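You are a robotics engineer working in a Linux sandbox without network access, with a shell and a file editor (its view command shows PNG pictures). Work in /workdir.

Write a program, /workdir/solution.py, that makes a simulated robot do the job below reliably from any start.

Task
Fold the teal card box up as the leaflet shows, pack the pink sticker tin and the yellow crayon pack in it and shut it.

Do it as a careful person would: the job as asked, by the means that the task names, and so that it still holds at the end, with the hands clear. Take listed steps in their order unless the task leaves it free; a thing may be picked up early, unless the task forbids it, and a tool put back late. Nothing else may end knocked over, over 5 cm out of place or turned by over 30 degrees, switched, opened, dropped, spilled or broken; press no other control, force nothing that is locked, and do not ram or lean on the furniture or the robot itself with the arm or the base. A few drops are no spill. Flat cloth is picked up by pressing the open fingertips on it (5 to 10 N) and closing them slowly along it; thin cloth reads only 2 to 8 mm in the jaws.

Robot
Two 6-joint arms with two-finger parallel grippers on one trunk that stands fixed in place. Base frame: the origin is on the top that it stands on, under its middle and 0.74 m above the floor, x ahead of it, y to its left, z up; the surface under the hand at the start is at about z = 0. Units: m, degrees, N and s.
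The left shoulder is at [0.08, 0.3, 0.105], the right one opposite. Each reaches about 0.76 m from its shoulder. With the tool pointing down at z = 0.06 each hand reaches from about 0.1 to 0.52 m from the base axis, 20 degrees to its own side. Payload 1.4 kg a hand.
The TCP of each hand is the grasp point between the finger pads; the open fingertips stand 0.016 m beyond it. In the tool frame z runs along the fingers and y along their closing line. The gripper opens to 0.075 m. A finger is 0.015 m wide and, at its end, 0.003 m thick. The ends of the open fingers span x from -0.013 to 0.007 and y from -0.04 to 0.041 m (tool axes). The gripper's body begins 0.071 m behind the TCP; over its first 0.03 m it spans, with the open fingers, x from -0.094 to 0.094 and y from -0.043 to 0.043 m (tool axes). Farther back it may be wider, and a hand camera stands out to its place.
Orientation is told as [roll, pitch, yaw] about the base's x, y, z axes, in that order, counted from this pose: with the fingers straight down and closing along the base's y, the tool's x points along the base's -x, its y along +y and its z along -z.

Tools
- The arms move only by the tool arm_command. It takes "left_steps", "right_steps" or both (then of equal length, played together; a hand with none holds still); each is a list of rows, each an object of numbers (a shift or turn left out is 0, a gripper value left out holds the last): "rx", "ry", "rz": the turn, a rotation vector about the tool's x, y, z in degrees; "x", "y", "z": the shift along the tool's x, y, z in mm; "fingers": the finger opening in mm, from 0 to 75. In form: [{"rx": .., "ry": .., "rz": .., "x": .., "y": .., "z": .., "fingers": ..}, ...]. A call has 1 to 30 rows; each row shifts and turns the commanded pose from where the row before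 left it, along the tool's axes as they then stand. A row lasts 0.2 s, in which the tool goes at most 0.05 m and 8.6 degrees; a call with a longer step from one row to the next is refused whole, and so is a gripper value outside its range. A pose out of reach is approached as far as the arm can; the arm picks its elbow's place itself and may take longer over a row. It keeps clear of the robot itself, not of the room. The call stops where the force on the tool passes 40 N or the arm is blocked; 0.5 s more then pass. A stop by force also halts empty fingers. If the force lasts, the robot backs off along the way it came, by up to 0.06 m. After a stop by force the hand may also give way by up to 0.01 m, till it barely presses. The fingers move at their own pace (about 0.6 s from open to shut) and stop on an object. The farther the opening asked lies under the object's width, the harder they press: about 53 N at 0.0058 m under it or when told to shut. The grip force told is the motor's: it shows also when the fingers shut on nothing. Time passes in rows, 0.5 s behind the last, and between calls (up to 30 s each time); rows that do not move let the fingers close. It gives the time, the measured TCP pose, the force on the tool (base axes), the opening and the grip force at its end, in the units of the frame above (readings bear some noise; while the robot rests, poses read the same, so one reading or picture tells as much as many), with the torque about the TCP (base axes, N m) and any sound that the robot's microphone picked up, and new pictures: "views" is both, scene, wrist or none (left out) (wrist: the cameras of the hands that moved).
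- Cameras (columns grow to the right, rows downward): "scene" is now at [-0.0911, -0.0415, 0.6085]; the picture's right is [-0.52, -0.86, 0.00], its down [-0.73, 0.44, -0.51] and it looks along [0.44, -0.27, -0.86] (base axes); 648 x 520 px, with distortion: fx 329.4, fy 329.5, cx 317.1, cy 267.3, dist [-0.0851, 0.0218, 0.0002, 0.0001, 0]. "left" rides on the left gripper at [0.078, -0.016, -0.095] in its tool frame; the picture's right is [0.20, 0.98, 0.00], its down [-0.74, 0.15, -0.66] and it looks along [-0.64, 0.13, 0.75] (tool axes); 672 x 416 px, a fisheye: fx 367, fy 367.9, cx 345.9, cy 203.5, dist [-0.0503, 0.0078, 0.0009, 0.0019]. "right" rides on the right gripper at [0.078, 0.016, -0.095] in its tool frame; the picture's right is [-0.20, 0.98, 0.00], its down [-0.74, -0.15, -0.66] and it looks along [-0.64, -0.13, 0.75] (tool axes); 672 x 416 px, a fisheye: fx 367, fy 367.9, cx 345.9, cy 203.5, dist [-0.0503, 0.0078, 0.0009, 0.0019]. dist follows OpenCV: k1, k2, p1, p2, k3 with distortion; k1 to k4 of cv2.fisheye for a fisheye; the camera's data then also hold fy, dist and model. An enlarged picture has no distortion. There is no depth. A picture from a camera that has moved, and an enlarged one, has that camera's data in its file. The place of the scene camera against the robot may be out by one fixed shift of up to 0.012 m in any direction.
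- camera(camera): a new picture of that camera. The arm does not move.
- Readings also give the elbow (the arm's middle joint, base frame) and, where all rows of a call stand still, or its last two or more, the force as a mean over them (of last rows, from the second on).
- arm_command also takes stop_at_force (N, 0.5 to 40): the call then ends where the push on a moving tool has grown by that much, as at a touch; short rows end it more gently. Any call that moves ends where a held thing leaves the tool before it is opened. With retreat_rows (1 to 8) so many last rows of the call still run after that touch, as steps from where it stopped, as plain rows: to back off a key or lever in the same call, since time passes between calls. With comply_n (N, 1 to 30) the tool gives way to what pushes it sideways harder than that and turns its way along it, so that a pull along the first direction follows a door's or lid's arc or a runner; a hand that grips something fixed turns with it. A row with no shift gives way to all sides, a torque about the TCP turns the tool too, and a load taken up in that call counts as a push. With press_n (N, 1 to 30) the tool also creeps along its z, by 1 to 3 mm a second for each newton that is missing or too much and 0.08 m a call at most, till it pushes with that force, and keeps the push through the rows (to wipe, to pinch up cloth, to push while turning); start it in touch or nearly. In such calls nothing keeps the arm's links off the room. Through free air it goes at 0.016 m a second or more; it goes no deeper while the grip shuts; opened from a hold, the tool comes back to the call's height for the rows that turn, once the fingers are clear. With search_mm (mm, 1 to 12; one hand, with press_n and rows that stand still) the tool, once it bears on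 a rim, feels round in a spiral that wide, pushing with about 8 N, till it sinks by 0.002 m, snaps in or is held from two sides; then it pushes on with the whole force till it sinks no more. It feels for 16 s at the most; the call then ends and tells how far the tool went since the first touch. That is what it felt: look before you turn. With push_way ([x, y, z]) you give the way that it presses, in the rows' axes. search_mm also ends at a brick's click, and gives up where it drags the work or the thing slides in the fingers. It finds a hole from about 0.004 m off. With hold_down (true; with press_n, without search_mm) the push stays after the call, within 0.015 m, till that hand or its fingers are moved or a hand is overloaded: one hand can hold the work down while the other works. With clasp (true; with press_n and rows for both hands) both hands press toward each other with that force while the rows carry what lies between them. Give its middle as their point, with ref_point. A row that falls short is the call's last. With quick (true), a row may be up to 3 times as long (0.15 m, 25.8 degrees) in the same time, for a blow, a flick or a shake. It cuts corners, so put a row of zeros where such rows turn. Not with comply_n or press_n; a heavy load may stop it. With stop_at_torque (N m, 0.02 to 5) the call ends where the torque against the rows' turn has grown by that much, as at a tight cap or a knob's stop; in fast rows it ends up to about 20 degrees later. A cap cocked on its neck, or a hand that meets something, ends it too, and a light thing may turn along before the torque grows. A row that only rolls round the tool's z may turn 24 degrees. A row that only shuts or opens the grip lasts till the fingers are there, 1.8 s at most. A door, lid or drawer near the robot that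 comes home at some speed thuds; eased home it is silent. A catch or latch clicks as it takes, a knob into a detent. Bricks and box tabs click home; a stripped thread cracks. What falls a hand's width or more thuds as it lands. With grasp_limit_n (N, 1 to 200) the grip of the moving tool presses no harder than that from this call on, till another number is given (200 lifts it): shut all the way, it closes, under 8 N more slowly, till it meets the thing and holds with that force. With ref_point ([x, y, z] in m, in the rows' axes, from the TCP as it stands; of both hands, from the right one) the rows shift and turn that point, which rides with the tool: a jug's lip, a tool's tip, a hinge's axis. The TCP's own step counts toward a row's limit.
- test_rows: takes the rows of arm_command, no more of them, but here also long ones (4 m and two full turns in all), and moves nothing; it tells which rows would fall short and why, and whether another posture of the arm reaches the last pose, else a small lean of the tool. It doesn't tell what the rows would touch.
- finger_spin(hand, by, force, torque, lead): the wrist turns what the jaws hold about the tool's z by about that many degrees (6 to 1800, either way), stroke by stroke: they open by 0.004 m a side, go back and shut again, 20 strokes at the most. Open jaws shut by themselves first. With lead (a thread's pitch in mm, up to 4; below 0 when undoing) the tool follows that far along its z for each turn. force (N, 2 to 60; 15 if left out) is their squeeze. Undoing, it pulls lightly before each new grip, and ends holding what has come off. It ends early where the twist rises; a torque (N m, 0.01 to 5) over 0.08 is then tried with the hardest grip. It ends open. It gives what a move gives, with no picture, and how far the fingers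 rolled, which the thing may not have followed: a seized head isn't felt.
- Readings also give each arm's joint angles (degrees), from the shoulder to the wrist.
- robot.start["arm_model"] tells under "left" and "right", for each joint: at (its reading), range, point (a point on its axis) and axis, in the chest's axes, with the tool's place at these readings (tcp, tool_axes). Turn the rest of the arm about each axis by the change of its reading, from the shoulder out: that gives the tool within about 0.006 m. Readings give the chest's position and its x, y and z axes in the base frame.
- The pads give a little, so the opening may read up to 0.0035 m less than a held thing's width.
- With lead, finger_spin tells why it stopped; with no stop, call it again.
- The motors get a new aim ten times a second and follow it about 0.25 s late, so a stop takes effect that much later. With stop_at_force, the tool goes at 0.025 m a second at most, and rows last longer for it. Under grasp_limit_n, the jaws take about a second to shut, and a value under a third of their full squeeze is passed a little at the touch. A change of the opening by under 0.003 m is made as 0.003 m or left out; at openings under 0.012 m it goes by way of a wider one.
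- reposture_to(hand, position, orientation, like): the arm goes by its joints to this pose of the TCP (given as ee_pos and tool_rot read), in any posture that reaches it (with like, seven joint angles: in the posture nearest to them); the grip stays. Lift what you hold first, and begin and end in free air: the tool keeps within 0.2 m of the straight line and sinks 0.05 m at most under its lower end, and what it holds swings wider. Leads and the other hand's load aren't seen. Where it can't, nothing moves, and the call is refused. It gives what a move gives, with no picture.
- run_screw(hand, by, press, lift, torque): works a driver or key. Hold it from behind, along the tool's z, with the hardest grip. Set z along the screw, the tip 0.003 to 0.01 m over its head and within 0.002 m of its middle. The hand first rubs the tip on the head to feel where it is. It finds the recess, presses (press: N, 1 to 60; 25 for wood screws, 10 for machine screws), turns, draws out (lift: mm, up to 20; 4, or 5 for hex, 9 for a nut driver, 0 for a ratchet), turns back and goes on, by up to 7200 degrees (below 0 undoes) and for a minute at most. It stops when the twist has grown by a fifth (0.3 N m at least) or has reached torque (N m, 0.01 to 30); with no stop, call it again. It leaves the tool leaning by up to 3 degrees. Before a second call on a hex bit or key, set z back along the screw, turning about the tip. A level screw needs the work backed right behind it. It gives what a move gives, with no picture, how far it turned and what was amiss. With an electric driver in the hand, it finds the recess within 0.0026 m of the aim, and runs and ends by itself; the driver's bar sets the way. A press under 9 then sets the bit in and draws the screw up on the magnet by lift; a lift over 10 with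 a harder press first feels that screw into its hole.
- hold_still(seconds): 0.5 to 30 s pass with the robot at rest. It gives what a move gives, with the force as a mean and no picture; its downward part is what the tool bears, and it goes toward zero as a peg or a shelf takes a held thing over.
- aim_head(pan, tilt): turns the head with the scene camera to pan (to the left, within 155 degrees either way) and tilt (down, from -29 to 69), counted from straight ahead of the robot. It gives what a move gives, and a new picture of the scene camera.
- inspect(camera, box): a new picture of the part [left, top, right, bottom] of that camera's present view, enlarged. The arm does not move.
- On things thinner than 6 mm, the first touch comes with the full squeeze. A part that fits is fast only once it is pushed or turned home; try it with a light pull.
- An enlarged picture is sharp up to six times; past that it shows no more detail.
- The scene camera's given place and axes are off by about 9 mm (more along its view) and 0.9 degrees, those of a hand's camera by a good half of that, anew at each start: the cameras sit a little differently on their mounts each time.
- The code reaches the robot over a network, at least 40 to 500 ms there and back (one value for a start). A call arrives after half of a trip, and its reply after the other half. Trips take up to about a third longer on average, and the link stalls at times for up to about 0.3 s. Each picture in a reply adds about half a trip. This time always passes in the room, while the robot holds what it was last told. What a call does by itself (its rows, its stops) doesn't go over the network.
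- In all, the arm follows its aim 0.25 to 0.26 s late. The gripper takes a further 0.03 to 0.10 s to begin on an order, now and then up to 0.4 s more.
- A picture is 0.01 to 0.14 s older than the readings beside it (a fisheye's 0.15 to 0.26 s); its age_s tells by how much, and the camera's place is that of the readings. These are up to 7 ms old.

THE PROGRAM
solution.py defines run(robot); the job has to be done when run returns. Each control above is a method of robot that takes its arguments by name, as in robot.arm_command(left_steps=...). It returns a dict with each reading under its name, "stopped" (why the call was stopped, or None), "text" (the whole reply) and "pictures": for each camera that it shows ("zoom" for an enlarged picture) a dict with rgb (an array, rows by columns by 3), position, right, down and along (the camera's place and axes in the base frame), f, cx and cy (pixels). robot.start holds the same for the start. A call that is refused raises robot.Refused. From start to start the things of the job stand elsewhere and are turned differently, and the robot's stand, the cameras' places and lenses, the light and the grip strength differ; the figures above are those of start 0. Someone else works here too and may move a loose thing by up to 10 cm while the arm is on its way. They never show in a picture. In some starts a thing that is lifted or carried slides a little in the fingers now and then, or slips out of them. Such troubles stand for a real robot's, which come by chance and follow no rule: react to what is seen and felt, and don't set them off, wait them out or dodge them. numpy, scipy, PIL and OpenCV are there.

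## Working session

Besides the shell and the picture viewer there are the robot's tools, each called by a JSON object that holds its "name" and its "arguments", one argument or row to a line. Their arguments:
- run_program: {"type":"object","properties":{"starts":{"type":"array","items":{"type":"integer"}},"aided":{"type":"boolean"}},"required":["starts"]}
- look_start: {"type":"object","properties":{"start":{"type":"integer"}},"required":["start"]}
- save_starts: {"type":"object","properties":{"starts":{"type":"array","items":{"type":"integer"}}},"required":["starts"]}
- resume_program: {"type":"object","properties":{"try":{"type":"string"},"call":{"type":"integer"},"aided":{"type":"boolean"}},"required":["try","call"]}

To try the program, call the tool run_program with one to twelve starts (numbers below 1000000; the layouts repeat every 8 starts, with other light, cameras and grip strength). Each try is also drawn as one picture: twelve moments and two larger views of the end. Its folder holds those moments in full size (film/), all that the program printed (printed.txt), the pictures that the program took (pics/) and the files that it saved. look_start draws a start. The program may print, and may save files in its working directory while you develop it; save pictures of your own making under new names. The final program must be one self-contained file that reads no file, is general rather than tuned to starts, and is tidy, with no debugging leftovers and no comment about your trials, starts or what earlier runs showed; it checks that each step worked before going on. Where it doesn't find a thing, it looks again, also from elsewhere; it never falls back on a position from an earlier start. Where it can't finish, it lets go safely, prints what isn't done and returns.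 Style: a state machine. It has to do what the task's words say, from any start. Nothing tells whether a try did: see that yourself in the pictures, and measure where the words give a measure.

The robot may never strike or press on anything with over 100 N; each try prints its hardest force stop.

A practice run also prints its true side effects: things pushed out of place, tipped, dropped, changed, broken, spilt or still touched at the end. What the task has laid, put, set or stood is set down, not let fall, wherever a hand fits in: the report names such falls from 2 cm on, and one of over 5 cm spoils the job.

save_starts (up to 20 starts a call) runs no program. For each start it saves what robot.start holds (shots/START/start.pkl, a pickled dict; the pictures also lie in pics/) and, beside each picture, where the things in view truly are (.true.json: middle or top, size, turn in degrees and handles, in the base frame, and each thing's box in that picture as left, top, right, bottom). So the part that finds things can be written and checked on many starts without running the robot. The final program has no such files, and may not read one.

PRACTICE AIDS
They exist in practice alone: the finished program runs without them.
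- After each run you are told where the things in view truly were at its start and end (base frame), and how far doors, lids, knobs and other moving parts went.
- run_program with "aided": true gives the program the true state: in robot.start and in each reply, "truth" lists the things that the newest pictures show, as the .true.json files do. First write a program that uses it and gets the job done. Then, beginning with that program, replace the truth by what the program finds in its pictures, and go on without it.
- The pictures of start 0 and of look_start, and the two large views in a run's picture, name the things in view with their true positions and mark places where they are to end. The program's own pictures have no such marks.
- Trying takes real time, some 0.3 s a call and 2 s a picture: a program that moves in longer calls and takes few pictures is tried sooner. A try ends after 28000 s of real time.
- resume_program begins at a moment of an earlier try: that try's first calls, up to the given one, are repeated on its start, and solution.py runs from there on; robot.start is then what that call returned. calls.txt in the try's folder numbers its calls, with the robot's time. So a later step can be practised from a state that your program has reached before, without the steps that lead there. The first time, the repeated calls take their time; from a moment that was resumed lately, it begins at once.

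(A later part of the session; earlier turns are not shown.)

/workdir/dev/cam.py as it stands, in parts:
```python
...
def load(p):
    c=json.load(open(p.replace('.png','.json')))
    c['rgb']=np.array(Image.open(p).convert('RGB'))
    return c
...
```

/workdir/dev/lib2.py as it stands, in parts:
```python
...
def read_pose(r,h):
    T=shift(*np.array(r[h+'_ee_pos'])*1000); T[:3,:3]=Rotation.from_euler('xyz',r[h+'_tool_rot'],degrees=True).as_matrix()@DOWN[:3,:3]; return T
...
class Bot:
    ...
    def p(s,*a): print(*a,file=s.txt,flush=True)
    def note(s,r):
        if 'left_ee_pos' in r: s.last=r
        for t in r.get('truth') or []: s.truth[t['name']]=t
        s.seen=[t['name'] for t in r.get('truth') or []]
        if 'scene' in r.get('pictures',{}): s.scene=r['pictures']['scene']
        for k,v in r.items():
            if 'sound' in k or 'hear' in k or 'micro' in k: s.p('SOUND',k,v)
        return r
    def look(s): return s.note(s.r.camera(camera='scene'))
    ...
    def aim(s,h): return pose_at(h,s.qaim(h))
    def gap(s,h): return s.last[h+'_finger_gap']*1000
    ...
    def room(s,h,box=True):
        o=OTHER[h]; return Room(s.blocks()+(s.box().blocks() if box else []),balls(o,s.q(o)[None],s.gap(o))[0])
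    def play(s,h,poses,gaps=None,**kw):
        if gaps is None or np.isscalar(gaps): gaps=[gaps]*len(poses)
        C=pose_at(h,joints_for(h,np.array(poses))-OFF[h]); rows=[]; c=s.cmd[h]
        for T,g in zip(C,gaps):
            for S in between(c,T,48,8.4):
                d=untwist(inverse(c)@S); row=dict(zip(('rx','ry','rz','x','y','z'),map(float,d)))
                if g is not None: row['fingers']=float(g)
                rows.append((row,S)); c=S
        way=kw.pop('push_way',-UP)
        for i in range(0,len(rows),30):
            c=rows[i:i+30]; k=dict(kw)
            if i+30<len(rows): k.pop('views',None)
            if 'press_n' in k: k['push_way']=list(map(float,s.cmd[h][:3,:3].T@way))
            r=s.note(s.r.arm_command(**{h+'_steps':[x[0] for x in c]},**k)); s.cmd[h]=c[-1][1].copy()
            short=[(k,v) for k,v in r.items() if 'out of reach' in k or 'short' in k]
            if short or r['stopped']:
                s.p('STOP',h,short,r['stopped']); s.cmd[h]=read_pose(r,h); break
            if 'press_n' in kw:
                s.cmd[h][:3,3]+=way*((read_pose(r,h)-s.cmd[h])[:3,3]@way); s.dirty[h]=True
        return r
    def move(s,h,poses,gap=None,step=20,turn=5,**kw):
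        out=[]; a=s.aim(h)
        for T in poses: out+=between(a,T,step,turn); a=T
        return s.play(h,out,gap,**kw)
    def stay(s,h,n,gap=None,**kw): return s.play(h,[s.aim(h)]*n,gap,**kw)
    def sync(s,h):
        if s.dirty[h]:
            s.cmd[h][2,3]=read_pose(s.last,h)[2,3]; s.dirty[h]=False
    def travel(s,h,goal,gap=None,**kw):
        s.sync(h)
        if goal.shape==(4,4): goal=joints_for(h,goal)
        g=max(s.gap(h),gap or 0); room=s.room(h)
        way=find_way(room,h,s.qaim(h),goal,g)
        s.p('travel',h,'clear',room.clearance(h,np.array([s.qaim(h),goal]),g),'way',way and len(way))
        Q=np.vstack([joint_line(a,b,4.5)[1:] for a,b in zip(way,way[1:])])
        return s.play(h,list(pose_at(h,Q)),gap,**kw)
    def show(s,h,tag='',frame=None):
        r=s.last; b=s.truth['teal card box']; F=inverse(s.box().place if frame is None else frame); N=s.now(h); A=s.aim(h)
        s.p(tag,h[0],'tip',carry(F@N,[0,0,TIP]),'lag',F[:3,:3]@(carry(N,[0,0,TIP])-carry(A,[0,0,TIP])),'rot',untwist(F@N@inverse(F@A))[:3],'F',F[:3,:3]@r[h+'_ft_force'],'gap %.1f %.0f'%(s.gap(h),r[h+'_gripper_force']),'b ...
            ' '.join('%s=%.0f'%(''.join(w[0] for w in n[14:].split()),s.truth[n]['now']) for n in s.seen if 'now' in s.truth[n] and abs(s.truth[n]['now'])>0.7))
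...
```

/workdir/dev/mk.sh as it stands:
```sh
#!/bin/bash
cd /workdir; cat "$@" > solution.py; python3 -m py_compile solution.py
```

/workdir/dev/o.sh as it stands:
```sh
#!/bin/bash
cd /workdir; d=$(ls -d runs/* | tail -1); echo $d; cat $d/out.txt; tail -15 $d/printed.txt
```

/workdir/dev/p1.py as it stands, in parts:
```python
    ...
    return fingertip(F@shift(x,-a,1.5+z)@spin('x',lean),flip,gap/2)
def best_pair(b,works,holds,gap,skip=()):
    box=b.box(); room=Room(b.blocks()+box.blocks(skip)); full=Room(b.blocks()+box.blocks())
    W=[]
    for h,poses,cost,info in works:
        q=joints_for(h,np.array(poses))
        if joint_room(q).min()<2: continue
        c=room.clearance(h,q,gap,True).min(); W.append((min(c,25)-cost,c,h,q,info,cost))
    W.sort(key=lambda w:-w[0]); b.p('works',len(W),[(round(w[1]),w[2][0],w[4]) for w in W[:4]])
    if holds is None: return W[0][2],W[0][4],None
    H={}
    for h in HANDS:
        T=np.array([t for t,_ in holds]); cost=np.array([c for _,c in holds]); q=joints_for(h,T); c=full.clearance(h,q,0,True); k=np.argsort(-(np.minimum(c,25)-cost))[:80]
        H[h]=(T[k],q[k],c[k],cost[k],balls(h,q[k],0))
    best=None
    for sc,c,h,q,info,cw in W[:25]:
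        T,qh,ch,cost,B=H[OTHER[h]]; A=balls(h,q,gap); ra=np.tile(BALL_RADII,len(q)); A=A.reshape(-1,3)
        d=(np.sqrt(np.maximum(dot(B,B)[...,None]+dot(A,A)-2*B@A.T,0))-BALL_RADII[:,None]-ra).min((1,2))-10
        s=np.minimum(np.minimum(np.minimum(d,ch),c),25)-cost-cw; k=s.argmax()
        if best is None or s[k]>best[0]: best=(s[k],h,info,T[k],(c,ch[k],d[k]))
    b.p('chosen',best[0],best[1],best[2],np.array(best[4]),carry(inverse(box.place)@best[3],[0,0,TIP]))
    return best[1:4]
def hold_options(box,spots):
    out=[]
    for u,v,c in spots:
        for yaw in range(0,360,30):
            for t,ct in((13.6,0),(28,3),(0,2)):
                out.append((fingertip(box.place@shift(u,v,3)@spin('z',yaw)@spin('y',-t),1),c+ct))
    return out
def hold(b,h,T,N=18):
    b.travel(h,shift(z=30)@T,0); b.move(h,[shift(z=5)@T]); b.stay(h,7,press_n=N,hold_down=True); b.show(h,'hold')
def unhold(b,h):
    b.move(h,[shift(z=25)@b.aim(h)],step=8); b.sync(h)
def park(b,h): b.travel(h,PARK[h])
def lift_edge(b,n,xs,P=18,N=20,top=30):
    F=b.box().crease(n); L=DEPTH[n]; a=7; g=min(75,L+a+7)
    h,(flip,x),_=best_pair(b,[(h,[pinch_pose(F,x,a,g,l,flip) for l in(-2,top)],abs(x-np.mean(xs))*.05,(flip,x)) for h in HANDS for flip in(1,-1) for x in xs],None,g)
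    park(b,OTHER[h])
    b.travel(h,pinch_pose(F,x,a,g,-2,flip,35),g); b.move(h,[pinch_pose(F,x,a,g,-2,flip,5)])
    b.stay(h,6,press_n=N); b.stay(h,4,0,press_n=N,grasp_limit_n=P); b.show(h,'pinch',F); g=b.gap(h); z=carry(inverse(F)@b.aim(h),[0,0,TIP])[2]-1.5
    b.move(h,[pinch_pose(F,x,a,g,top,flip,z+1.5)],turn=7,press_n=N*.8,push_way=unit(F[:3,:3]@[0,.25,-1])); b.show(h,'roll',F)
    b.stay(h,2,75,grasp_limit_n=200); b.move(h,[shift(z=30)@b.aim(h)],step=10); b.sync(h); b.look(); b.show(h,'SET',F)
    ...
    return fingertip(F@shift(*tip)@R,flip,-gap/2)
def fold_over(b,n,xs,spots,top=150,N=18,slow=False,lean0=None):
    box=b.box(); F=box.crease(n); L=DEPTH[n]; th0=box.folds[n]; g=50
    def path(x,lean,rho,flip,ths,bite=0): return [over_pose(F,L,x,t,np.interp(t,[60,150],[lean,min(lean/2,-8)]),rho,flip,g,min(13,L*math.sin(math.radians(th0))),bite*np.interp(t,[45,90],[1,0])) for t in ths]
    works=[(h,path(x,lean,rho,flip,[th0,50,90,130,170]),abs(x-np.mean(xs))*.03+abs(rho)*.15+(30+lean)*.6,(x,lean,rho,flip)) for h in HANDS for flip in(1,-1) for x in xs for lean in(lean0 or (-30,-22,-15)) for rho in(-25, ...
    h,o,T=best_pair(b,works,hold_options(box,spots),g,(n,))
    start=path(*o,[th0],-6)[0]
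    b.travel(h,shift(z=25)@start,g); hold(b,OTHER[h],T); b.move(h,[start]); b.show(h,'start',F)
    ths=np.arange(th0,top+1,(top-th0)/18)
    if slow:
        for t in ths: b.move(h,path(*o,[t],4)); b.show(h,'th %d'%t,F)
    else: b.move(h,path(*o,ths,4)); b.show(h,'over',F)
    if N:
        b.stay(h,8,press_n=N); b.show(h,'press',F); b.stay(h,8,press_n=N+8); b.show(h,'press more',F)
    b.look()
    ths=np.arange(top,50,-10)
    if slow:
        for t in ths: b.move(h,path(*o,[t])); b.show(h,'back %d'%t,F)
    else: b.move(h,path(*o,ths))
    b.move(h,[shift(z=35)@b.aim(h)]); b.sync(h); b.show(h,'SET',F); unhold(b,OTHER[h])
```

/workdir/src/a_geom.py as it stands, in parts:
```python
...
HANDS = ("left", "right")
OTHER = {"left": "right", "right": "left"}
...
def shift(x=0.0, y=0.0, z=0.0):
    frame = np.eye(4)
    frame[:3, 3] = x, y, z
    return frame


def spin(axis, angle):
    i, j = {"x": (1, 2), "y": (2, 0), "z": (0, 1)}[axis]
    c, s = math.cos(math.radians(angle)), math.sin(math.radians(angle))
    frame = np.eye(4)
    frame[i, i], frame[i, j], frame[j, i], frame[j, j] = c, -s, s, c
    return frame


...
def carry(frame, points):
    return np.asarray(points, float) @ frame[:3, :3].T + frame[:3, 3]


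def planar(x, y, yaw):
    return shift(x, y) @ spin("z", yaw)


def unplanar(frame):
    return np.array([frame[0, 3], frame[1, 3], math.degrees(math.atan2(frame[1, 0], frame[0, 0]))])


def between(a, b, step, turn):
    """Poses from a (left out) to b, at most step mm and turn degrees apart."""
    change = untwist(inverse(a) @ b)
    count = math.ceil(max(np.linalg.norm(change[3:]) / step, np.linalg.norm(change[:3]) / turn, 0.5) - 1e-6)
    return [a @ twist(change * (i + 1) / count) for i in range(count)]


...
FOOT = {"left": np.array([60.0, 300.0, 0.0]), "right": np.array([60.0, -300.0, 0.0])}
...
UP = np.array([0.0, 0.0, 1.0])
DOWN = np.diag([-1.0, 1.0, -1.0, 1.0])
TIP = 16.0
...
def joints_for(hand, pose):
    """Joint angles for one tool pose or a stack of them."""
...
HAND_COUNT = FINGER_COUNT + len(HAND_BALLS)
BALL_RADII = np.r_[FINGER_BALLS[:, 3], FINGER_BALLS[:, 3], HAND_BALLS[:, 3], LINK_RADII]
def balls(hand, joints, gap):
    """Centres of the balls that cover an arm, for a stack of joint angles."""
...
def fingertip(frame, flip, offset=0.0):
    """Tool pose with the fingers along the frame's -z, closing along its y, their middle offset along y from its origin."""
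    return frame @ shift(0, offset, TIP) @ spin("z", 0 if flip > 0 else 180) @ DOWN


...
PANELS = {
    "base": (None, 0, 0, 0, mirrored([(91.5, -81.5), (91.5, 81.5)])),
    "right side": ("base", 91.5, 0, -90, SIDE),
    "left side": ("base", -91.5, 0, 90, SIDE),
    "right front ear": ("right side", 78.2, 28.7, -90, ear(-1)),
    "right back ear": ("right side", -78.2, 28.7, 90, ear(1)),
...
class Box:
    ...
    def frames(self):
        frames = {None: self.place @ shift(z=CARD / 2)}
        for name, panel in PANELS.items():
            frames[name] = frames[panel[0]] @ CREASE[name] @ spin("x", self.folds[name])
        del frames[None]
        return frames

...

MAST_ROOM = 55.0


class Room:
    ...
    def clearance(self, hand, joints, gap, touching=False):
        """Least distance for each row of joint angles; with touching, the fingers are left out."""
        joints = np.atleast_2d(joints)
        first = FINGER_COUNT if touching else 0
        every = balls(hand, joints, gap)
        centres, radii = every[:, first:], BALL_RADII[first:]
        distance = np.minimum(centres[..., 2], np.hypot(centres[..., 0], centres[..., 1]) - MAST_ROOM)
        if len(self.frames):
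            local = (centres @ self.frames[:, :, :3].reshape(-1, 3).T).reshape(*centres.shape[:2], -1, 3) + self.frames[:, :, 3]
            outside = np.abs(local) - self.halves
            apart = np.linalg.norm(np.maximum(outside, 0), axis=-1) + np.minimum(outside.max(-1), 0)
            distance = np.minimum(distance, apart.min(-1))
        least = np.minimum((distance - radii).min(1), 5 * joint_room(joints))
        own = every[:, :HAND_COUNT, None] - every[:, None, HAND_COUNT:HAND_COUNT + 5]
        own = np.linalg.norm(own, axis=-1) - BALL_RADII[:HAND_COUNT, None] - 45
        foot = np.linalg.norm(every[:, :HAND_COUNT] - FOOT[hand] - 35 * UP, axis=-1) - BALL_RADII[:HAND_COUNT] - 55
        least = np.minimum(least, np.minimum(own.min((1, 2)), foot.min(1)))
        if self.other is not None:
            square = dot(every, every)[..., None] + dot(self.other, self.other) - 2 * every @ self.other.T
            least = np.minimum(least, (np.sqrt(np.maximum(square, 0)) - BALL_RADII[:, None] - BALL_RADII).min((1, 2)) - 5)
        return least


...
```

```bash
cd /workdir && cat > dev/t2.py <<'E'
import sys,re,pickle; sys.path.insert(0,'/workdir/src')
from a_geom import *
np.set_printoptions(precision=0,suppress=True,linewidth=170)
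D=pickle.load(open('runs/018_start6/probe.pkl','rb')); h='right'
ok=[];bad=[]
for q,t in D:
    m=re.search(r'\(row (\d+): ([^;]*)',t)
    k=int(m.group(1)) if m else None
    if m and 'body' not in m.group(2): print(t); continue
    ok+=list(q[:k-1] if m else q)
    if m: bad.append(q[k-1])
def feats(Q):
    B=balls(h,np.array(Q),50); d=np.hypot(B[...,0],B[...,1])-BALL_RADII
    f=np.linalg.norm(B[:,:HAND_COUNT]-FOOT[h]-35*UP,axis=-1)-BALL_RADII[:HAND_COUNT]
    own=(np.linalg.norm(B[:,:HAND_COUNT,None]-B[:,None,HAND_COUNT:HAND_COUNT+5],axis=-1)-BALL_RADII[:HAND_COUNT,None]).min(-1)
    return d,f,own,B
d,f,o,B=feats(ok); print('ok min per ball\n',d.min(0),'\nfoot',f.min(0),'\nown',o.min(0))
d,f,o,B=feats(bad); print(len(bad))
rows=sorted((round(a.min()),a.argmin(),round(x[a.argmin(),2]),round(b.min()),b.argmin(),round(c.min()),c.argmin()) for a,b,c,x in zip(d,f,o,B))
for r in rows: print(tuple(int(x) for x in r),end=' ')
E
python3 dev/t2.py
```

```text
ok min per ball
 [ 30.  29.  28.  28.  23.  24.  14.  13.  10.  30.  30.  31.  35.  30.  37.  30.  35.  24.   6.  11.   6.  38.  41.  16.  47.  41.  14.  21.  14.   1.  23.   7. -13.
 246. 218. 190. 162. 134. 107.  73.  41.   1. -30. -28.  -7.  -2.  -0.  -7.  -4.] 
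foot [ 72.  72.  76.  84.  79.  88.  88.  94.  88.  68.  73.  80.  94.  89.  99.  96.  93.  98. 115. 121.  99. 109. 130. 106. 111. 123. 110. 127. 144. 156. 123. 114.  85.] 
own [54. 49. 45. 46. 44. 46. 43. 43. 50. 64. 60. 59. 70. 54. 76. 46. 66. 73. 79. 83. 56. 65. 87. 59. 51. 63. 59. 72. 82. 90. 58. 51. 21.]
195
(-27, 47, 201, 170, 0, 110, 32) (-23, 47, 196, 149, 32, 97, 32) (-19, 32, 178, 300, 32, 190, 32) (-18, 32, 154, 244, 9, 208, 15) (-18, 47, 248, 197, 32, 145, 32) (-17, 45, 319, 219, 0, 143, 32) (-16, 32, 149, 284, 32, 203, 32) (-16, 45, 307, 185, 0, 100, 32) (-15, 47, 249, 162, 32, 111, 32) (-13, 45, 295, 214, 32, 161, 32) (-12, 45, 294, 206, 0, 172, 6) (-11, 43, 321, 288, 0, 173, 32) (-8, 32, 149, 308, 32, 249, 32) (-7, 31, 139, 271, 32, 235, 32) (-7, 47, 151, 167, 32, 101, 32) (-6, 20, 155, 232, 0, 171, 32) (-6, 45, 295, 216, 32, 158, 32) (-6, 47, 183, 192, 7, 166, 7) (-5, 20, 152, 251, 0, 203, 6) (-5, 20, 166, 259, 6, 211, 32) (-4, 18, 153, 219, 6, 187, 6) (-4, 18, 158, 219, 6, 185, 6) (-4, 20, 146, 267, 6, 218, 32) (-3, 32, 200, 248, 9, 189, 32) (-3, 45, 320, 199, 32, 96, 32) (-2, 8, 146, 167, 32, 106, 32) (-2, 29, 233, 214, 32, 105, 32) (-2, 32, 156, 277, 32, 202, 32) (-2, 44, 320, 218, 32, 147, 32) (-1, 18, 173, 218, 6, 180, 6) (0, 18, 142, 195, 4, 163, 6) (0, 20, 138, 220, 0, 144, 32) (0, 32, 141, 266, 32, 186, 32) (0, 47, 203, 137, 32, 101, 32) (0, 47, 225, 183, 1, 150, 6) (0, 47, 227, 202, 6, 159, 32) (0, 47, 233, 180, 32, 116, 32) (0, 48, 231, 143, 0, 115, 5) (1, 20, 162, 201, 32, 105, 32) (1, 20, 163, 223, 32, 163, 32) (1, 45, 294, 189, 32, 135, 32) (1, 47, 214, 157, 32, 83, 32) (2, 19, 144, 251, 0, 205, 6) (2, 19, 179, 211, 32, 170, 32) (2, 20, 164, 205, 32, 113, 32) (2, 45, 326, 225, 32, 125, 32) (3, 20, 161, 284, 6, 233, 29) (3, 32, 160, 221, 13, 190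, 15) (3, 43, 316, 270, 32, 163, 32) (3, 47, 201, 161, 4, 129, 6) (3, 47, 246, 253, 6, 219, 29) (4, 20, 143, 234, 32, 198, 32) (4, 32, 115, 224, 13, 189, 15) (4, 45, 297, 320, 7, 246, 29) (5, 6, 124, 195, 32, 144, 32) (5, 31, 134, 262, 32, 206, 32) (6, 20, 142, 144, 32, 85, 32) (6, 20, 158, 211, 32, 134, 32) (6, 45, 289, 276, 6, 207, 32) (6, 45, 295, 189, 32, 111, 32) (6, 45, 330, 264, 32, 177, 32) (6, 47, 210, 185, 32, 138, 32) (6, 47, 227, 149, 32, 103, 32) (6, 47, 229, 149, 32, 70, 32) (6, 47, 229, 181, 6, 145, 6) (7, 20, 160, 231, 6, 168, 32) (7, 31, 181, 266, 15, 226, 32) (7, 32, 128, 263, 32, 184, 32) (7, 32, 203, 284, 9, 155, 32) (8, 6, 112, 243, 32, 128, 32) (9, 20, 141, 260, 6, 225, 32) (9, 20, 160, 210, 32, 155, 32) (9, 20, 171, 206, 32, 163, 32) (9, 45, 267, 180, 32, 112, 32) (10, 20, 149, 193, 32, 136, 32) (10, 20, 157, 248, 32, 198, 32) (10, 20, 170, 237, 32, 186, 32) (10, 47, 241, 140, 32, 61, 32) (11, 7, 120, 221, 32, 97, 32) (11, 18, 162, 201, 6, 171, 6) (11, 44, 313, 239, 32, 155, 32) (11, 48, 210, 117, 9, 58, 32) (13, 6, 113, 205, 32, 150, 32) (13, 18, 125, 231, 5, 185, 8) (14, 6, 133, 217, 32, 136, 32) (14, 20, 151, 155, 32, 119, 32) (14, 44, 293, 207, 0, 119, 32) (15, 8, 138, 173, 32, 123, 32) (16, 6, 104, 221, 32, 117, 32) (16, 6, 111, 203, 32, 133, 32) (16, 7, 117, 210, 32, 114, 32) (16, 19, 136, 254, 0, 207, 8) (17, 6, 133, 245, 32, 181, 32) (17, 20, 138, 148, 32, 67, 32) (17, 47, 230, 196, 7, 164, 7) (18, 6, 113, 207, 32, 134, 32) (18, 19, 128, 263, 5, 201, 20) (18, 43, 293, 227, 32, 144, 32) (18, 48, 225, 127, 9, 106, 16) (19, 32, 101, 221, 15, 191, 15) (20, 32, 174, 247, 13, 197, 32) (21, 20, 164, 149, 32, 93, 32) (22, 20, 140, 286, 1, 234, 29) (22, 32, 136, 212, 16, 177, 16) (23, 47, 228, 140, 32, 92, 32) (24, 0, 55, 223, 32, 146, 32) (24, 15,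 130, 188, 8, 149, 20) (24, 47, 204, 93, 32, 43, 32) (25, 6, 72, 228, 32, 124, 32) (25, 20, 117, 196, 32, 139, 32) (26, 6, 124, 236, 32, 159, 32) (27, 32, 90, 198, 15, 175, 15) (27, 43, 291, 256, 1, 191, 32) (28, 47, 204, 114, 0, 64, 32) (29, 6, 113, 248, 32, 165, 32) (30, 17, 113, 172, 6, 143, 32) (31, 44, 311, 235, 32, 175, 32) (33, 47, 204, 165, 16, 137, 17) (37, 47, 219, 112, 32, 40, 32) (39, 6, 105, 178, 15, 151, 24) (39, 47, 211, 96, 0, 42, 32) (41, 48, 226, 107, 0, 30, 32) (43, 6, 92, 212, 32, 177, 32) (52, 47, 219, 116, 32, 44, 32) (53, 47, 236, 93, 32, 30, 32) (59, 47, 214, 104, 0, 73, 6) (62, 48, 242, 65, 0, 42, 4) (67, 47, 204, 103, 4, 69, 32) (71, 47, 231, 115, 32, 25, 32) (72, 47, 206, 98, 0, 76, 6) (73, 17, 133, 89, 32, 50, 32) (77, 20, 175, 99, 32, 34, 32) (77, 47, 199, 109, 4, 34, 32) (78, 47, 242, 98, 0, 29, 32) (81, 20, 175, 113, 32, 30, 32) (82, 8, 119, 82, 32, 32, 32) (82, 47, 209, 71, 0, 38, 6) (82, 47, 210, 93, 1, 58, 6) (83, 47, 198, 86, 32, 38, 32) (85, 48, 234, 72, 0, 41, 5) (87, 47, 220, 79, 0, 46, 5) (88, 48, 207, 67, 1, 41, 6) (89, 47, 230, 104, 0, 34, 32) (90, 20, 137, 110, 0, 31, 32) (91, 47, 230, 107, 10, 71, 15) (94, 47, 208, 71, 0, 44, 6) (95, 47, 230, 67, 0, 35, 4) (95, 47, 244, 79, 0, 42, 4) (96, 32, 169, 89, 8, 51, 20) (97, 47, 238, 86, 0, 34, 32) (99, 47, 233, 75, 0, 30, 32) (100, 47, 209, 86, 4, 47, 6) (100, 47, 239, 77, 9, 45, 13) (104, 18, 172, 113, 1, 65, 32) (104, 20, 177, 109, 32, 29, 32) (107, 18, 153, 106, 0, 71, 6) (109, 20, 169, 106, 32, 33, 32) (111, 48, 230, 73, 3, 28, 7) (114, 47, 223, 100, 0, 22, 32) (114, 47, 226, 86, 10, 44, 15) (115, 47, 200, 80, 0, 59, 6) (118, 47, 210, 67, 9, 46, 13) (118, 47, 250, 80, 0, 47, 4) (120, 20, 147, 110, 32, 35, 32) (122, 18, 151, 93, 32, 47, 32) (124, 8, 125, 118, 32, 26, 32) (128, 47, 222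, 64, 0, 33, 4) (131, 15, 101, 80, 8, 51, 20) (131, 47, 216, 77, 9, 42, 32) (131, 47, 255, 78, 0, 43, 32) (132, 6, 99, 97, 15, 63, 24) (132, 18, 147, 91, 0, 57, 6) (135, 47, 234, 87, 3, 39, 7) (136, 19, 153, 97, 1, 58, 6) (136, 32, 183, 86, 16, 56, 21) (137, 7, 134, 105, 13, 51, 32) (137, 45, 279, 93, 9, 77, 13) (138, 20, 180, 110, 32, 34, 32) (139, 20, 159, 116, 32, 19, 32) (140, 18, 130, 80, 6, 47, 26) (140, 47, 191, 66, 1, 32, 6) (140, 47, 229, 85, 4, 37, 6) (143, 47, 219, 88, 9, 65, 13) (150, 8, 129, 97, 32, 28, 32) (151, 20, 153, 86, 0, 48, 32) (152, 47, 215, 78, 6, 45, 26) (153, 0, 56, 97, 13, 44, 32) (153, 18, 158, 84, 4, 40, 6) (153, 20, 150, 103, 0, 27, 32) (159, 47, 234, 75, 1, 36, 6) (167, 8, 107, 97, 32, 35, 32) (196, 20, 72, 64, 1, 49, 32) (201, 47, 240, 78, 10, 37, 15) (210, 7, 110, 112, 32, 22, 32) (233, 8, 127, 80, 1, 46, 6) 
```

```bash
cd /workdir && python3 - <<'E'
s=open('src/a_geom.py').read()
s=s.replace("MAST_ROOM = 55.0\n","MAST_ROOM = 36.0\nFOOT_PLATES = [(shift(*foot), np.array([42.0, 104.0, 22.0])) for foot in FOOT.values()]\n")
s=s.replace("""        own = np.linalg.norm(own, axis=-1) - BALL_RADII[:HAND_COUNT, None] - 45
        foot = np.linalg.norm(every[:, :HAND_COUNT] - FOOT[hand] - 35 * UP, axis=-1) - BALL_RADII[:HAND_COUNT] - 55
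        least = np.minimum(least, np.minimum(own.min((1, 2)), foot.min(1)))
""","""        own = np.linalg.norm(own, axis=-1) - BALL_RADII[:HAND_COUNT, None] - 56
        foot = np.linalg.norm(np.maximum(np.abs(every[:, :HAND_COUNT] - FOOT[hand]) - FOOT_PLATE, 0), axis=-1) - BALL_RADII[:HAND_COUNT]
        least = np.minimum(least, np.minimum(own.min((1, 2)), foot.min(1)))
""")
s=s.replace("FOOT_PLATES = [(shift(*foot), np.array([42.0, 104.0, 22.0])) for foot in FOOT.values()]","FOOT_PLATE = np.array([48.0, 108.0, 25.0])")
open('src/a_geom.py','w').write(s)
E
sed -i 's/^d,f,o,B=feats(ok).*/R=Room([]); c=R.clearance(h,np.array(bad),50); print(np.sort(c)[-25:]); c=R.clearance(h,np.array(ok),50); print(np.percentile(c,[0,1,5,10,20,30])); sys.exit()/' dev/t2.py; python3 dev/t2.py
cat > dev/p2.py <<'E'

def drag(b,goal,N=3):
    box=b.box(); a=unplanar(box.place); g=np.array(goal,float); works=[]
    for h in HANDS:
        for u,v,c in((0,0,0),(0,50,0),(0,-40,1),(0,190,3)):
            for yaw in range(0,360,30):
                G=fingertip(shift(u,v,3)@spin('z',yaw)@spin('y',-13.6),1)
                works.append((h,[planar(*(a+(g-a)*t))@G for t in(0,.5,1)],c,G))
    W=[(min(b.room(h).clearance(h,joints_for(h,np.array(P)),75,True).min(),25)-c,h,G) for h,P,c,G in works]
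    s,h,G=max(W,key=lambda w:w[0]); b.p('drag',s,h,carry(G,[0,0,TIP]))
    T=box.place@G; b.travel(h,shift(z=30)@T,75); b.move(h,[shift(z=4)@T]); b.stay(h,6,press_n=N); b.show(h,'down')
    dz=b.aim(h)[2,3]-T[2,3]
    b.move(h,[shift(z=dz)@planar(*(a+(g-a)*t))@G for t in np.linspace(0,1,7)[1:]],step=6,turn=1.5,press_n=N); b.show(h,'dragged')
    b.move(h,[shift(z=30)@b.aim(h)],step=8); b.sync(h); b.look(); b.show(h,'up')
def side_spots(s): return [(-s*u,v,c) for u in(0,50) for v,c in((-170,12),(-110,8),(-60,0),(65,0),(110,8),(170,12))]
E
python3 - <<'E'
s=open('/workdir/dev/p1.py').read()
s=s.replace("top=150,N=18,slow=False,lean0=None):","top=160,N=18,slow=False,lean0=None,wait=0):")
s=s.replace("b.stay(h,8,press_n=N+8); b.show(h,'press more',F)","\n        if wait: b.note(b.r.hold_still(seconds=wait)); b.show(h,'waited',F)")
s=s.replace("b.show(h,'press',F); \n","b.show(h,'press',F)\n")
open('/workdir/dev/p1.py','w').write(s)
E
cat > dev/e10.py <<'E'
def run(robot):
    b=Bot(robot); b.look(); park(b,'left')
    drag(b,(250,-70,-8))
    lift_edge(b,'left side',(-40,0,40))
    fold_over(b,'left side',(-55,-30,0,30,55),side_spots(-1),wait=20)
E
dev/mk.sh src/a_geom.py dev/lib2.py dev/p1.py dev/p2.py dev/e10.py
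```

```text
[-7. -7. -6. -6. -5. -5. -5. -5. -3.  0.  1.  2.  2.  3.  3.  7.  7.  9.  9. 11. 15. 15. 17. 20. 21.]
[-66. -34. -18. -11.   2.  13.]
```

{"name": "resume_program", "arguments": {
  "try": "016_start6",
  "call": 50,
  "aided": true
}}

```text
start 6: the program ran to its end; ended at 151 s after 29 calls; force stops 0; side effects: none; picture: runs/019_start6/film.png
truly, at the start (base frame, m): teal card box middle [0.214, -0.122, 0.002], turned 1.0 degrees; pink sticker tin middle [0.169, -0.439, 0.009], turned 30.0 degrees; teal card box inside top [0.214, -0.12, 0.003], turned 1.0 degrees; yellow crayon pack middle [0.328, -0.404, 0.008], turned 32.0 degrees; teal card box right lid wing middle [0.321, 0.099, 0.002], turned to 0.0 degrees (shut 90.0, open 0.0); teal card box lid flap middle [0.211, 0.196, 0.002], turned to 0.0 degrees (shut 90.0, open 0.0); teal card box lid middle [0.212, 0.095, 0.002], turned to 0.0 degrees (shut 90.0, open 0.0); teal card box right back ear middle [0.334, -0.013, 0.002], turned to 0.0 degrees (shut 90.0, open 0.0); card box leaflet middle [0.515, -0.027, 0.133], turned -98.0 degrees; teal card box left lid wing middle [0.102, 0.097, 0.002], turned to 0.0 degrees (shut 90.0, open 0.0); teal card box back wall middle [0.213, -0.011, 0.002], turned to -0.0 degrees (shut 90.0, open 0.0); teal card box inner wall middle [0.216, -0.297, 0.002], turned to -0.0 degrees (shut 90.0, open 0.0); teal card box wall top middle [0.216, -0.265, 0.002], turned to -0.0 degrees (shut 90.0, open 0.0); teal card box left front ear middle [0.095, -0.231, 0.002], turned to -0.0 degrees (shut 90.0, open 0.0); teal card box right side middle [0.335, -0.12, 0.002], turned to -0.0 degrees (shut 90.0, open 0.0); teal card box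 front wall middle [0.215, -0.232, 0.002], turned to -0.0 degrees (shut 90.0, open 0.0)
truly, at the end (base frame, m): teal card box middle [0.243, -0.088, 0.002], turned 1.0 degrees; pink sticker tin middle [0.169, -0.439, 0.009], turned 30.0 degrees; teal card box inside top [0.243, -0.087, 0.003], turned 1.0 degrees; yellow crayon pack middle [0.328, -0.404, 0.008], turned 32.0 degrees; teal card box right back ear middle [0.341, 0.02, 0.03], turned to -3.9 degrees (shut 90.0, open 0.0); teal card box back wall middle [0.242, 0.022, 0.002], turned to 0.0 degrees (shut 90.0, open 0.0); teal card box left side middle [0.123, -0.089, 0.005], turned to 7.5 degrees (shut 90.0, open 0.0); teal card box right side middle [0.34, -0.088, 0.03], turned to 79.6 degrees (shut 90.0, open 0.0); teal card box left back ear middle [0.122, 0.018, 0.006], turned to 0.8 degrees (shut 90.0, open 0.0); teal card box lid middle [0.241, 0.128, 0.002], turned to -0.0 degrees (shut 90.0, open 0.0); teal card box right lid wing middle [0.35, 0.132, 0.002], turned to 0.1 degrees (shut 90.0, open 0.0); teal card box left front ear middle [0.124, -0.197, 0.005], turned to 0.3 degrees (shut 90.0, open 0.0); teal card box front wall middle [0.244, -0.199, 0.002], turned to 0.0 degrees (shut 90.0, open 0.0); teal card box left lid wing middle [0.132, 0.13, 0.002], turned to 0.2 degrees (shut 90.0, open 0.0); teal card box wall top middle [0.244, -0.232, 0.002], turned to -0.0 degrees (shut 90.0, open 0.0); teal card box lid flap middle [0.24, 0.229, 0.002], turned to 0.0 degrees (shut 90.0, open 0.0)
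truly, parts that move: teal card box right lid wing turns from 90 (shut) to 0 (open) degrees: 0 at the start, 0 to 0.1 on the way, 0.1 at the end; teal card box lid flap turns from 90 (shut) to 0 (open) degrees: 0 at the start, 0 to 0 on the way, 0 at the end; teal card box lid turns from 90 (shut) to 0 (open) degrees: 0 at the start, -0.1 to 0.1 on the way, -0 at the end; teal card box right back ear turns from 90 (shut) to 0 (open) degrees: 0 at the start, -3.9 to 0 on the way, -3.9 at the end; teal card box left lid wing turns from 90 (shut) to 0 (open) degrees: 0 at the start, 0 to 0.2 on the way, 0.2 at the end; teal card box back wall turns from 90 (shut) to 0 (open) degrees: -0 at the start, -0.1 to 0.1 on the way, 0 at the end; teal card box inner wall turns from 90 (shut) to 0 (open) degrees: -0 at the start, -0 to -0 on the way, -0 at the end; teal card box wall top turns from 90 (shut) to 0 (open) degrees: -0 at the start, -0 to -0 on the way, -0 at the end
```

```bash
/workdir/dev/o.sh
```

```text
runs/019_start6
travel left clear [18.3 62.5] way 2
drag 25 right [0. 0. 3.]
travel right clear [20.6 29.9] way 3
down r tip [-2.5  0.2  4.6] lag [-2.5  0.2  0. ] rot [ 0.2 -0.1  0.1] F [0.5 1.2 0.3] gap 74.8 0 box [217, -122, 2] 0.0 0 rs=80 rbe=-4 rfe=-4 lbe=1
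dragged r tip [ 3.2 15.1  4.1] lag [-5.8 -2.9 -0. ] rot [-0.2  0.8  0.7] F [-0.8 -1.3 -0.4] gap 74.8 0 box [241, -88, 2] 0.0 0 rs=80 rbe=-4 lbe=1 rfe=-4
up r tip [ 5.8 18.1 32.5] lag [-3.2  0.1 -0.1] rot [0.3 0.3 0.3] F [ 0.8 -0.5 -0.3] gap 74.8 0 box [241, -88, 2] 0.0 0 rs=80 rbe=-4 lbe=1 rfe=-4
works 5 [(36, 'r', (1, 0)), (23, 'l', (-1, 0)), (26, 'l', (-1, 40)), (36, 'r', (1, 40))]
travel left clear [62.5 62.5] way 2
travel right clear [29.4 24.9] way 2
pinch r tip [-1.4 31.6 -0.9] lag [-1.4  3.3 -0. ] rot [ 0.1 -0.1 -0.3] F [ 1.4  3.5 19. ] gap 61.9 15 box [238, -88, 2] 0.0 0 lbe=1 rs=80 rfe=-4 rbe=-4
roll r tip [-2.8 30.7 14.2] lag [-2.8  9.8  2.5] rot [ 1.2  0.4 -0.6] F [ 3.9 -4.7 21.3] gap 54.1 0 box [239, -88, 2] 0.0 0 ls=8 lbe=1 rs=80 rfe=-4 rbe=-4
SET r tip [ 0.1 26.5 34. ] lag [ 0.2  5.5 -0. ] rot [ 0.1 -0.1 -0.2] F [-0.7  0.1 -0.1] gap 74.5 0 box [243, -88, 2] 1.0 0 ls=8 lbe=1 rs=80 rbe=-4 rfe=-4
works 117 [(16, 'r', (30, -15, -25, 1)), (5, 'r', (30, -22, -25, 1)), (4, 'r', (0, -15, 0, 1)), (9, 'r', (-55, -15, 25, 1))]
chosen -12.879220865238555 right (30, -22, -25, 1) [ 4.6 35.9  5.4] [ 50. 110.   3.]
travel right clear [12.2 -0.4] way 3
STOP right [('right hand out of reach, approached as far as the arm can', "row 15 (row 15: the arm would meet the robot's body; short by 0.005 m and 1.0 degrees)")] None
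travel left clear [62.5 29.9] way 2
hold l tip [ 48.5 110.    2. ] lag [-1.5 -0.1 -0. ] rot [-0.3  0.1  0.1] F [-0.9  0.5 19.2] gap 0.0 44 box [243, -88, 2] 1.0 0 rbe=-4 ls=8 lbe=1 rs=80
STOP right [('right hand out of reach, approached as far as the arm can', "row 2 (row 2: the arm would meet the robot's body; short by 0.006 m and 0.0 degrees)")] None
start r tip [28.2 37.5 15.1] lag [0. 0. 0.] rot [0. 0. 0.] F [-0.2  1.5  5.5] gap 49.6 0 box [243, -88, 2] 1.0 0 rbe=-4 lbe=1 rs=80
over r tip [ 31.1 -69.9  25.4] lag [ 1.1 -0.1  2.6] rot [-0.6 -0.  -0.3] F [-0.2  0.7  0.6] gap 49.6 0 box [243, -89, 2] 1.0 0 rbe=-4 ls=8 rs=80 lbe=1 rfe=-4
press r tip [ 30.6 -69.3   8.1] lag [0.7 0.4 0.1] rot [-0.5 -0.1 -0.2] F [-6.4  3.6 19.4] gap 49.6 0 box [243, -88, 1] 1.0 0 rbe=-4 ls=8 rs=80 lbe=1 rfe=-4
waited r tip [ 30.8 -69.4   8.2] lag [0.9 0.3 0.2] rot [-0.5 -0.1 -0.2] F [-5.2  2.6 19. ] gap 49.6 0 box [243, -88, 1] 1.0 0 rbe=-4 ls=8 rs=80 lbe=1 rfe=-4
SET r tip [31.   4.  79.7] lag [1.  0.5 0.1] rot [-0.2 -0.3  0.1] F [-0.8 -0.7 -1.3] gap 49.6 0 box [243, -88, 2] 1.0 0 rbe=-4 ls=8 rs=80 lbe=1
```

```bash
cd /workdir && python3 - <<'E'
s=open('dev/lib2.py').read()
s=s.replace("""            s.cmd[h][2,3]=read_pose(s.last,h)[2,3]; s.dirty[h]=False""","""            T=read_pose(s.last,h); s.cmd[h]=T; s.dirty[h]=False
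            try: s.note(s.r.reposture_to(hand=h,position=list(map(float,T[:3,3]/1000)),orientation=list(map(float,Rotation.from_matrix(T[:3,:3]@DOWN[:3,:3]).as_euler('xyz',degrees=True))),like=s.last[h+'_joint angles']))
            except s.r.Refused as e: s.p('refused',e)""")
s=s.replace("s.cmd[h]=read_pose(r,h); break","s.cmd[h]=read_pose(r,h); s.dirty[h]=True; break")
open('dev/lib2.py','w').write(s)
s=open('dev/p1.py').read()
s=s.replace("W.append((min(c,25)-cost","W.append((worth(c)-cost").replace("np.argsort(-(np.minimum(c,25)-cost))[:80]","np.argsort(-(worth(c)-cost))[:150]").replace("s=np.minimum(np.minimum(np.minimum(d,ch),c),25)-cost-cw","s=worth(np.minimum(np.minimum(d,ch),c))-cost-cw")
s=s.replace("def best_pair(","def worth(c): return np.interp(c,[-100,0,10,25],[-500,-40,15,25])\ndef best_pair(").replace("in W[:25]:","in W[:40]:")
open('dev/p1.py','w').write(s)
E
cat >> dev/p2.py <<'E'
def ear_poses(box,n,phis,rho,flip,lean=0):
    # pushing fingertip runs round the crease; the other finger stays outside the side wall
    S=box.frames()[PANELS[n][0]]; way=np.sign(PANELS[n][1]); out=[]; gaps=[]
    # side frame: x along, y up the wall, z inward
    for p in phis:
        c,s=math.cos(math.radians(p)),math.sin(math.radians(p)); r=np.interp(p,[0,90,170],[44,42,36]); off=1.5+np.interp(p,[0,90,180],[2,5,2])
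        x=way*(78.2+r*c+off*s); z=r*s-off*c; zp=z-1.5
        g=np.clip(zp+np.interp(p,[60,100],[0,12]),0,75) if p>45 else 0.
        F=S@shift(x,38,zp)@spin('x',-90)@spin('x',lean)@spin('y',rho*way)
        out.append(fingertip(F,flip,g/2)); gaps.append(g)
    return out,gaps
def fold_ear(b,n,spots,top=140):
    box=b.box(); p0=box.folds[n]-12
    works=[(h,ear_poses(box,n,[p0,45,90,top],rho,flip,l)[0],abs(rho-15)*.15+abs(l-8)*.2,(rho,flip,l)) for h in HANDS for flip in(1,-1) for rho in(0,15,30) for l in(0,8,18)]
    h,o,T=best_pair(b,works,hold_options(box,spots),40,(n,))
    P,G=ear_poses(box,n,np.linspace(p0,top,16),*o)
    b.travel(h,shift(z=35)@P[0],0); hold(b,OTHER[h],T,10); b.move(h,[P[0]]); b.show(h,'start')
    b.play(h,P[1:8],G[1:8]); b.show(h,'half'); b.play(h,P[8:],G[8:]); b.show(h,'round'); b.look()
    P,G=ear_poses(box,n,[180],*o); E=P[0]@shift(y=0)
    S=box.frames()[PANELS[n][0]]; way=np.sign(PANELS[n][1])
    E=fingertip(S@shift(way*42,36,1.5)@spin('x',-90)@spin('x',o[2]*.5)@spin('y',o[0]*way),o[1])
    g0=b.gap(h); W=between(b.aim(h),E,4,5); b.play(h,W+[E]*2,list(np.linspace(g0,8,len(W)))+[5,5]); b.show(h,'squeezed'); b.look()
    E2=E@shift(y=0); O=fingertip(S@shift(way*48,40,27)@spin('x',-90)@spin('y',o[0]*way),o[1])
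    W=between(E,O,5,5); b.play(h,W,list(np.linspace(12,68,len(W)))); b.show(h,'opened')
    b.move(h,[shift(z=40)@b.aim(h)]); b.show(h,'SET'); unhold(b,OTHER[h])
E
cat > dev/e10.py <<'E'
def run(robot):
    b=Bot(robot); b.look(); park(b,'left')
    drag(b,(275,-60,-8),6)
    lift_edge(b,'left side',(-40,0,40))
    fold_over(b,'left side',(-55,-30,0,30,55),side_spots(-1),wait=20)
    fold_ear(b,'right front ear',[(u,v,c) for u in(-30,30) for v,c in((60,0),(110,2),(170,5))])
E
dev/mk.sh src/a_geom.py dev/lib2.py dev/p1.py dev/p2.py dev/e10.py
```

```text
(no output)
```

{"name": "resume_program", "arguments": {
  "try": "016_start6",
  "call": 50,
  "aided": true
}}

```text
start 6: the program ran to its end; ended at 182 s after 49 calls; force stops 0; side effects: none; picture: runs/020_start6/film.png
truly, at the start (base frame, m): teal card box middle [0.214, -0.122, 0.002], turned 1.0 degrees; pink sticker tin middle [0.169, -0.439, 0.009], turned 30.0 degrees; teal card box inside top [0.214, -0.12, 0.003], turned 1.0 degrees; yellow crayon pack middle [0.328, -0.404, 0.008], turned 32.0 degrees; teal card box right lid wing middle [0.321, 0.099, 0.002], turned to 0.0 degrees (shut 90.0, open 0.0); teal card box lid flap middle [0.211, 0.196, 0.002], turned to 0.0 degrees (shut 90.0, open 0.0); teal card box lid middle [0.212, 0.095, 0.002], turned to 0.0 degrees (shut 90.0, open 0.0); teal card box right back ear middle [0.334, -0.013, 0.002], turned to 0.0 degrees (shut 90.0, open 0.0); card box leaflet middle [0.515, -0.027, 0.133], turned -98.0 degrees; teal card box left lid wing middle [0.102, 0.097, 0.002], turned to 0.0 degrees (shut 90.0, open 0.0); teal card box back wall middle [0.213, -0.011, 0.002], turned to -0.0 degrees (shut 90.0, open 0.0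); teal card box inner wall middle [0.216, -0.297, 0.002], turned to -0.0 degrees (shut 90.0, open 0.0); teal card box wall top middle [0.216, -0.265, 0.002], turned to -0.0 degrees (shut 90.0, open 0.0); teal card box left front ear middle [0.095, -0.231, 0.002], turned to -0.0 degrees (shut 90.0, open 0.0); teal card box right side middle [0.335, -0.12, 0.002], turned to -0.0 degrees (shut 90.0, open 0.0); teal card box front wall middle [0.215, -0.232, 0.002], turned to -0.0 degrees (shut 90.0, open 0.0)
truly, at the end (base frame, m): teal card box middle [0.263, -0.068, 0.002], turned 0.0 degrees; pink sticker tin middle [0.169, -0.439, 0.009], turned 30.0 degrees; teal card box inside top [0.263, -0.066, 0.003], turned 0.0 degrees; yellow crayon pack middle [0.328, -0.404, 0.008], turned 32.0 degrees; teal card box back wall middle [0.262, 0.043, 0.002], turned to 0.0 degrees (shut 90.0, open 0.0); teal card box right back ear middle [0.367, 0.04, 0.027], turned to -3.9 degrees (shut 90.0, open 0.0); teal card box right side middle [0.366, -0.067, 0.028], turned to 66.6 degrees (shut 90.0, open 0.0); teal card box left back ear middle [0.142, 0.039, 0.005], turned to 0.8 degrees (shut 90.0, open 0.0); teal card box right front ear middle [0.368, -0.175, 0.027], turned to -3.7 degrees (shut 90.0, open 0.0); teal card box left side middle [0.142, -0.068, 0.005], turned to 6.8 degrees (shut 90.0, open 0.0); teal card box front wall middle [0.263, -0.178, 0.002], turned to 0.0 degrees (shut 90.0, open 0.0); teal card box wall top middle [0.263, -0.211, 0.002], turned to 0.0 degrees (shut 90.0, open 0.0); teal card box lid middle [0.261, 0.149, 0.002], turned to -0.0 degrees (shut 90.0, open 0.0); teal card box inner wall middle [0.264, -0.243, 0.002], turned to 0.0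 degrees (shut 90.0, open 0.0); teal card box right lid wing middle [0.371, 0.153, 0.002], turned to 0.1 degrees (shut 90.0, open 0.0); teal card box left lid wing middle [0.152, 0.151, 0.002], turned to 0.2 degrees (shut 90.0, open 0.0)
truly, parts that move: teal card box right lid wing turns from 90 (shut) to 0 (open) degrees: 0 at the start, 0 to 0.1 on the way, 0.1 at the end; teal card box lid flap turns from 90 (shut) to 0 (open) degrees: 0 at the start, 0 to 0 on the way, 0 at the end; teal card box lid turns from 90 (shut) to 0 (open) degrees: 0 at the start, -0.1 to 0.1 on the way, -0 at the end; teal card box right back ear turns from 90 (shut) to 0 (open) degrees: 0 at the start, -3.9 to 0 on the way, -3.9 at the end; teal card box left lid wing turns from 90 (shut) to 0 (open) degrees: 0 at the start, 0 to 0.2 on the way, 0.2 at the end; teal card box back wall turns from 90 (shut) to 0 (open) degrees: -0 at the start, -0.1 to 0.1 on the way, 0 at the end; teal card box inner wall turns from 90 (shut) to 0 (open) degrees: -0 at the start, -0 to -0 on the way, 0 at the end; teal card box wall top turns from 90 (shut) to 0 (open) degrees: -0 at the start, -0 to -0 on the way, 0 at the end
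```

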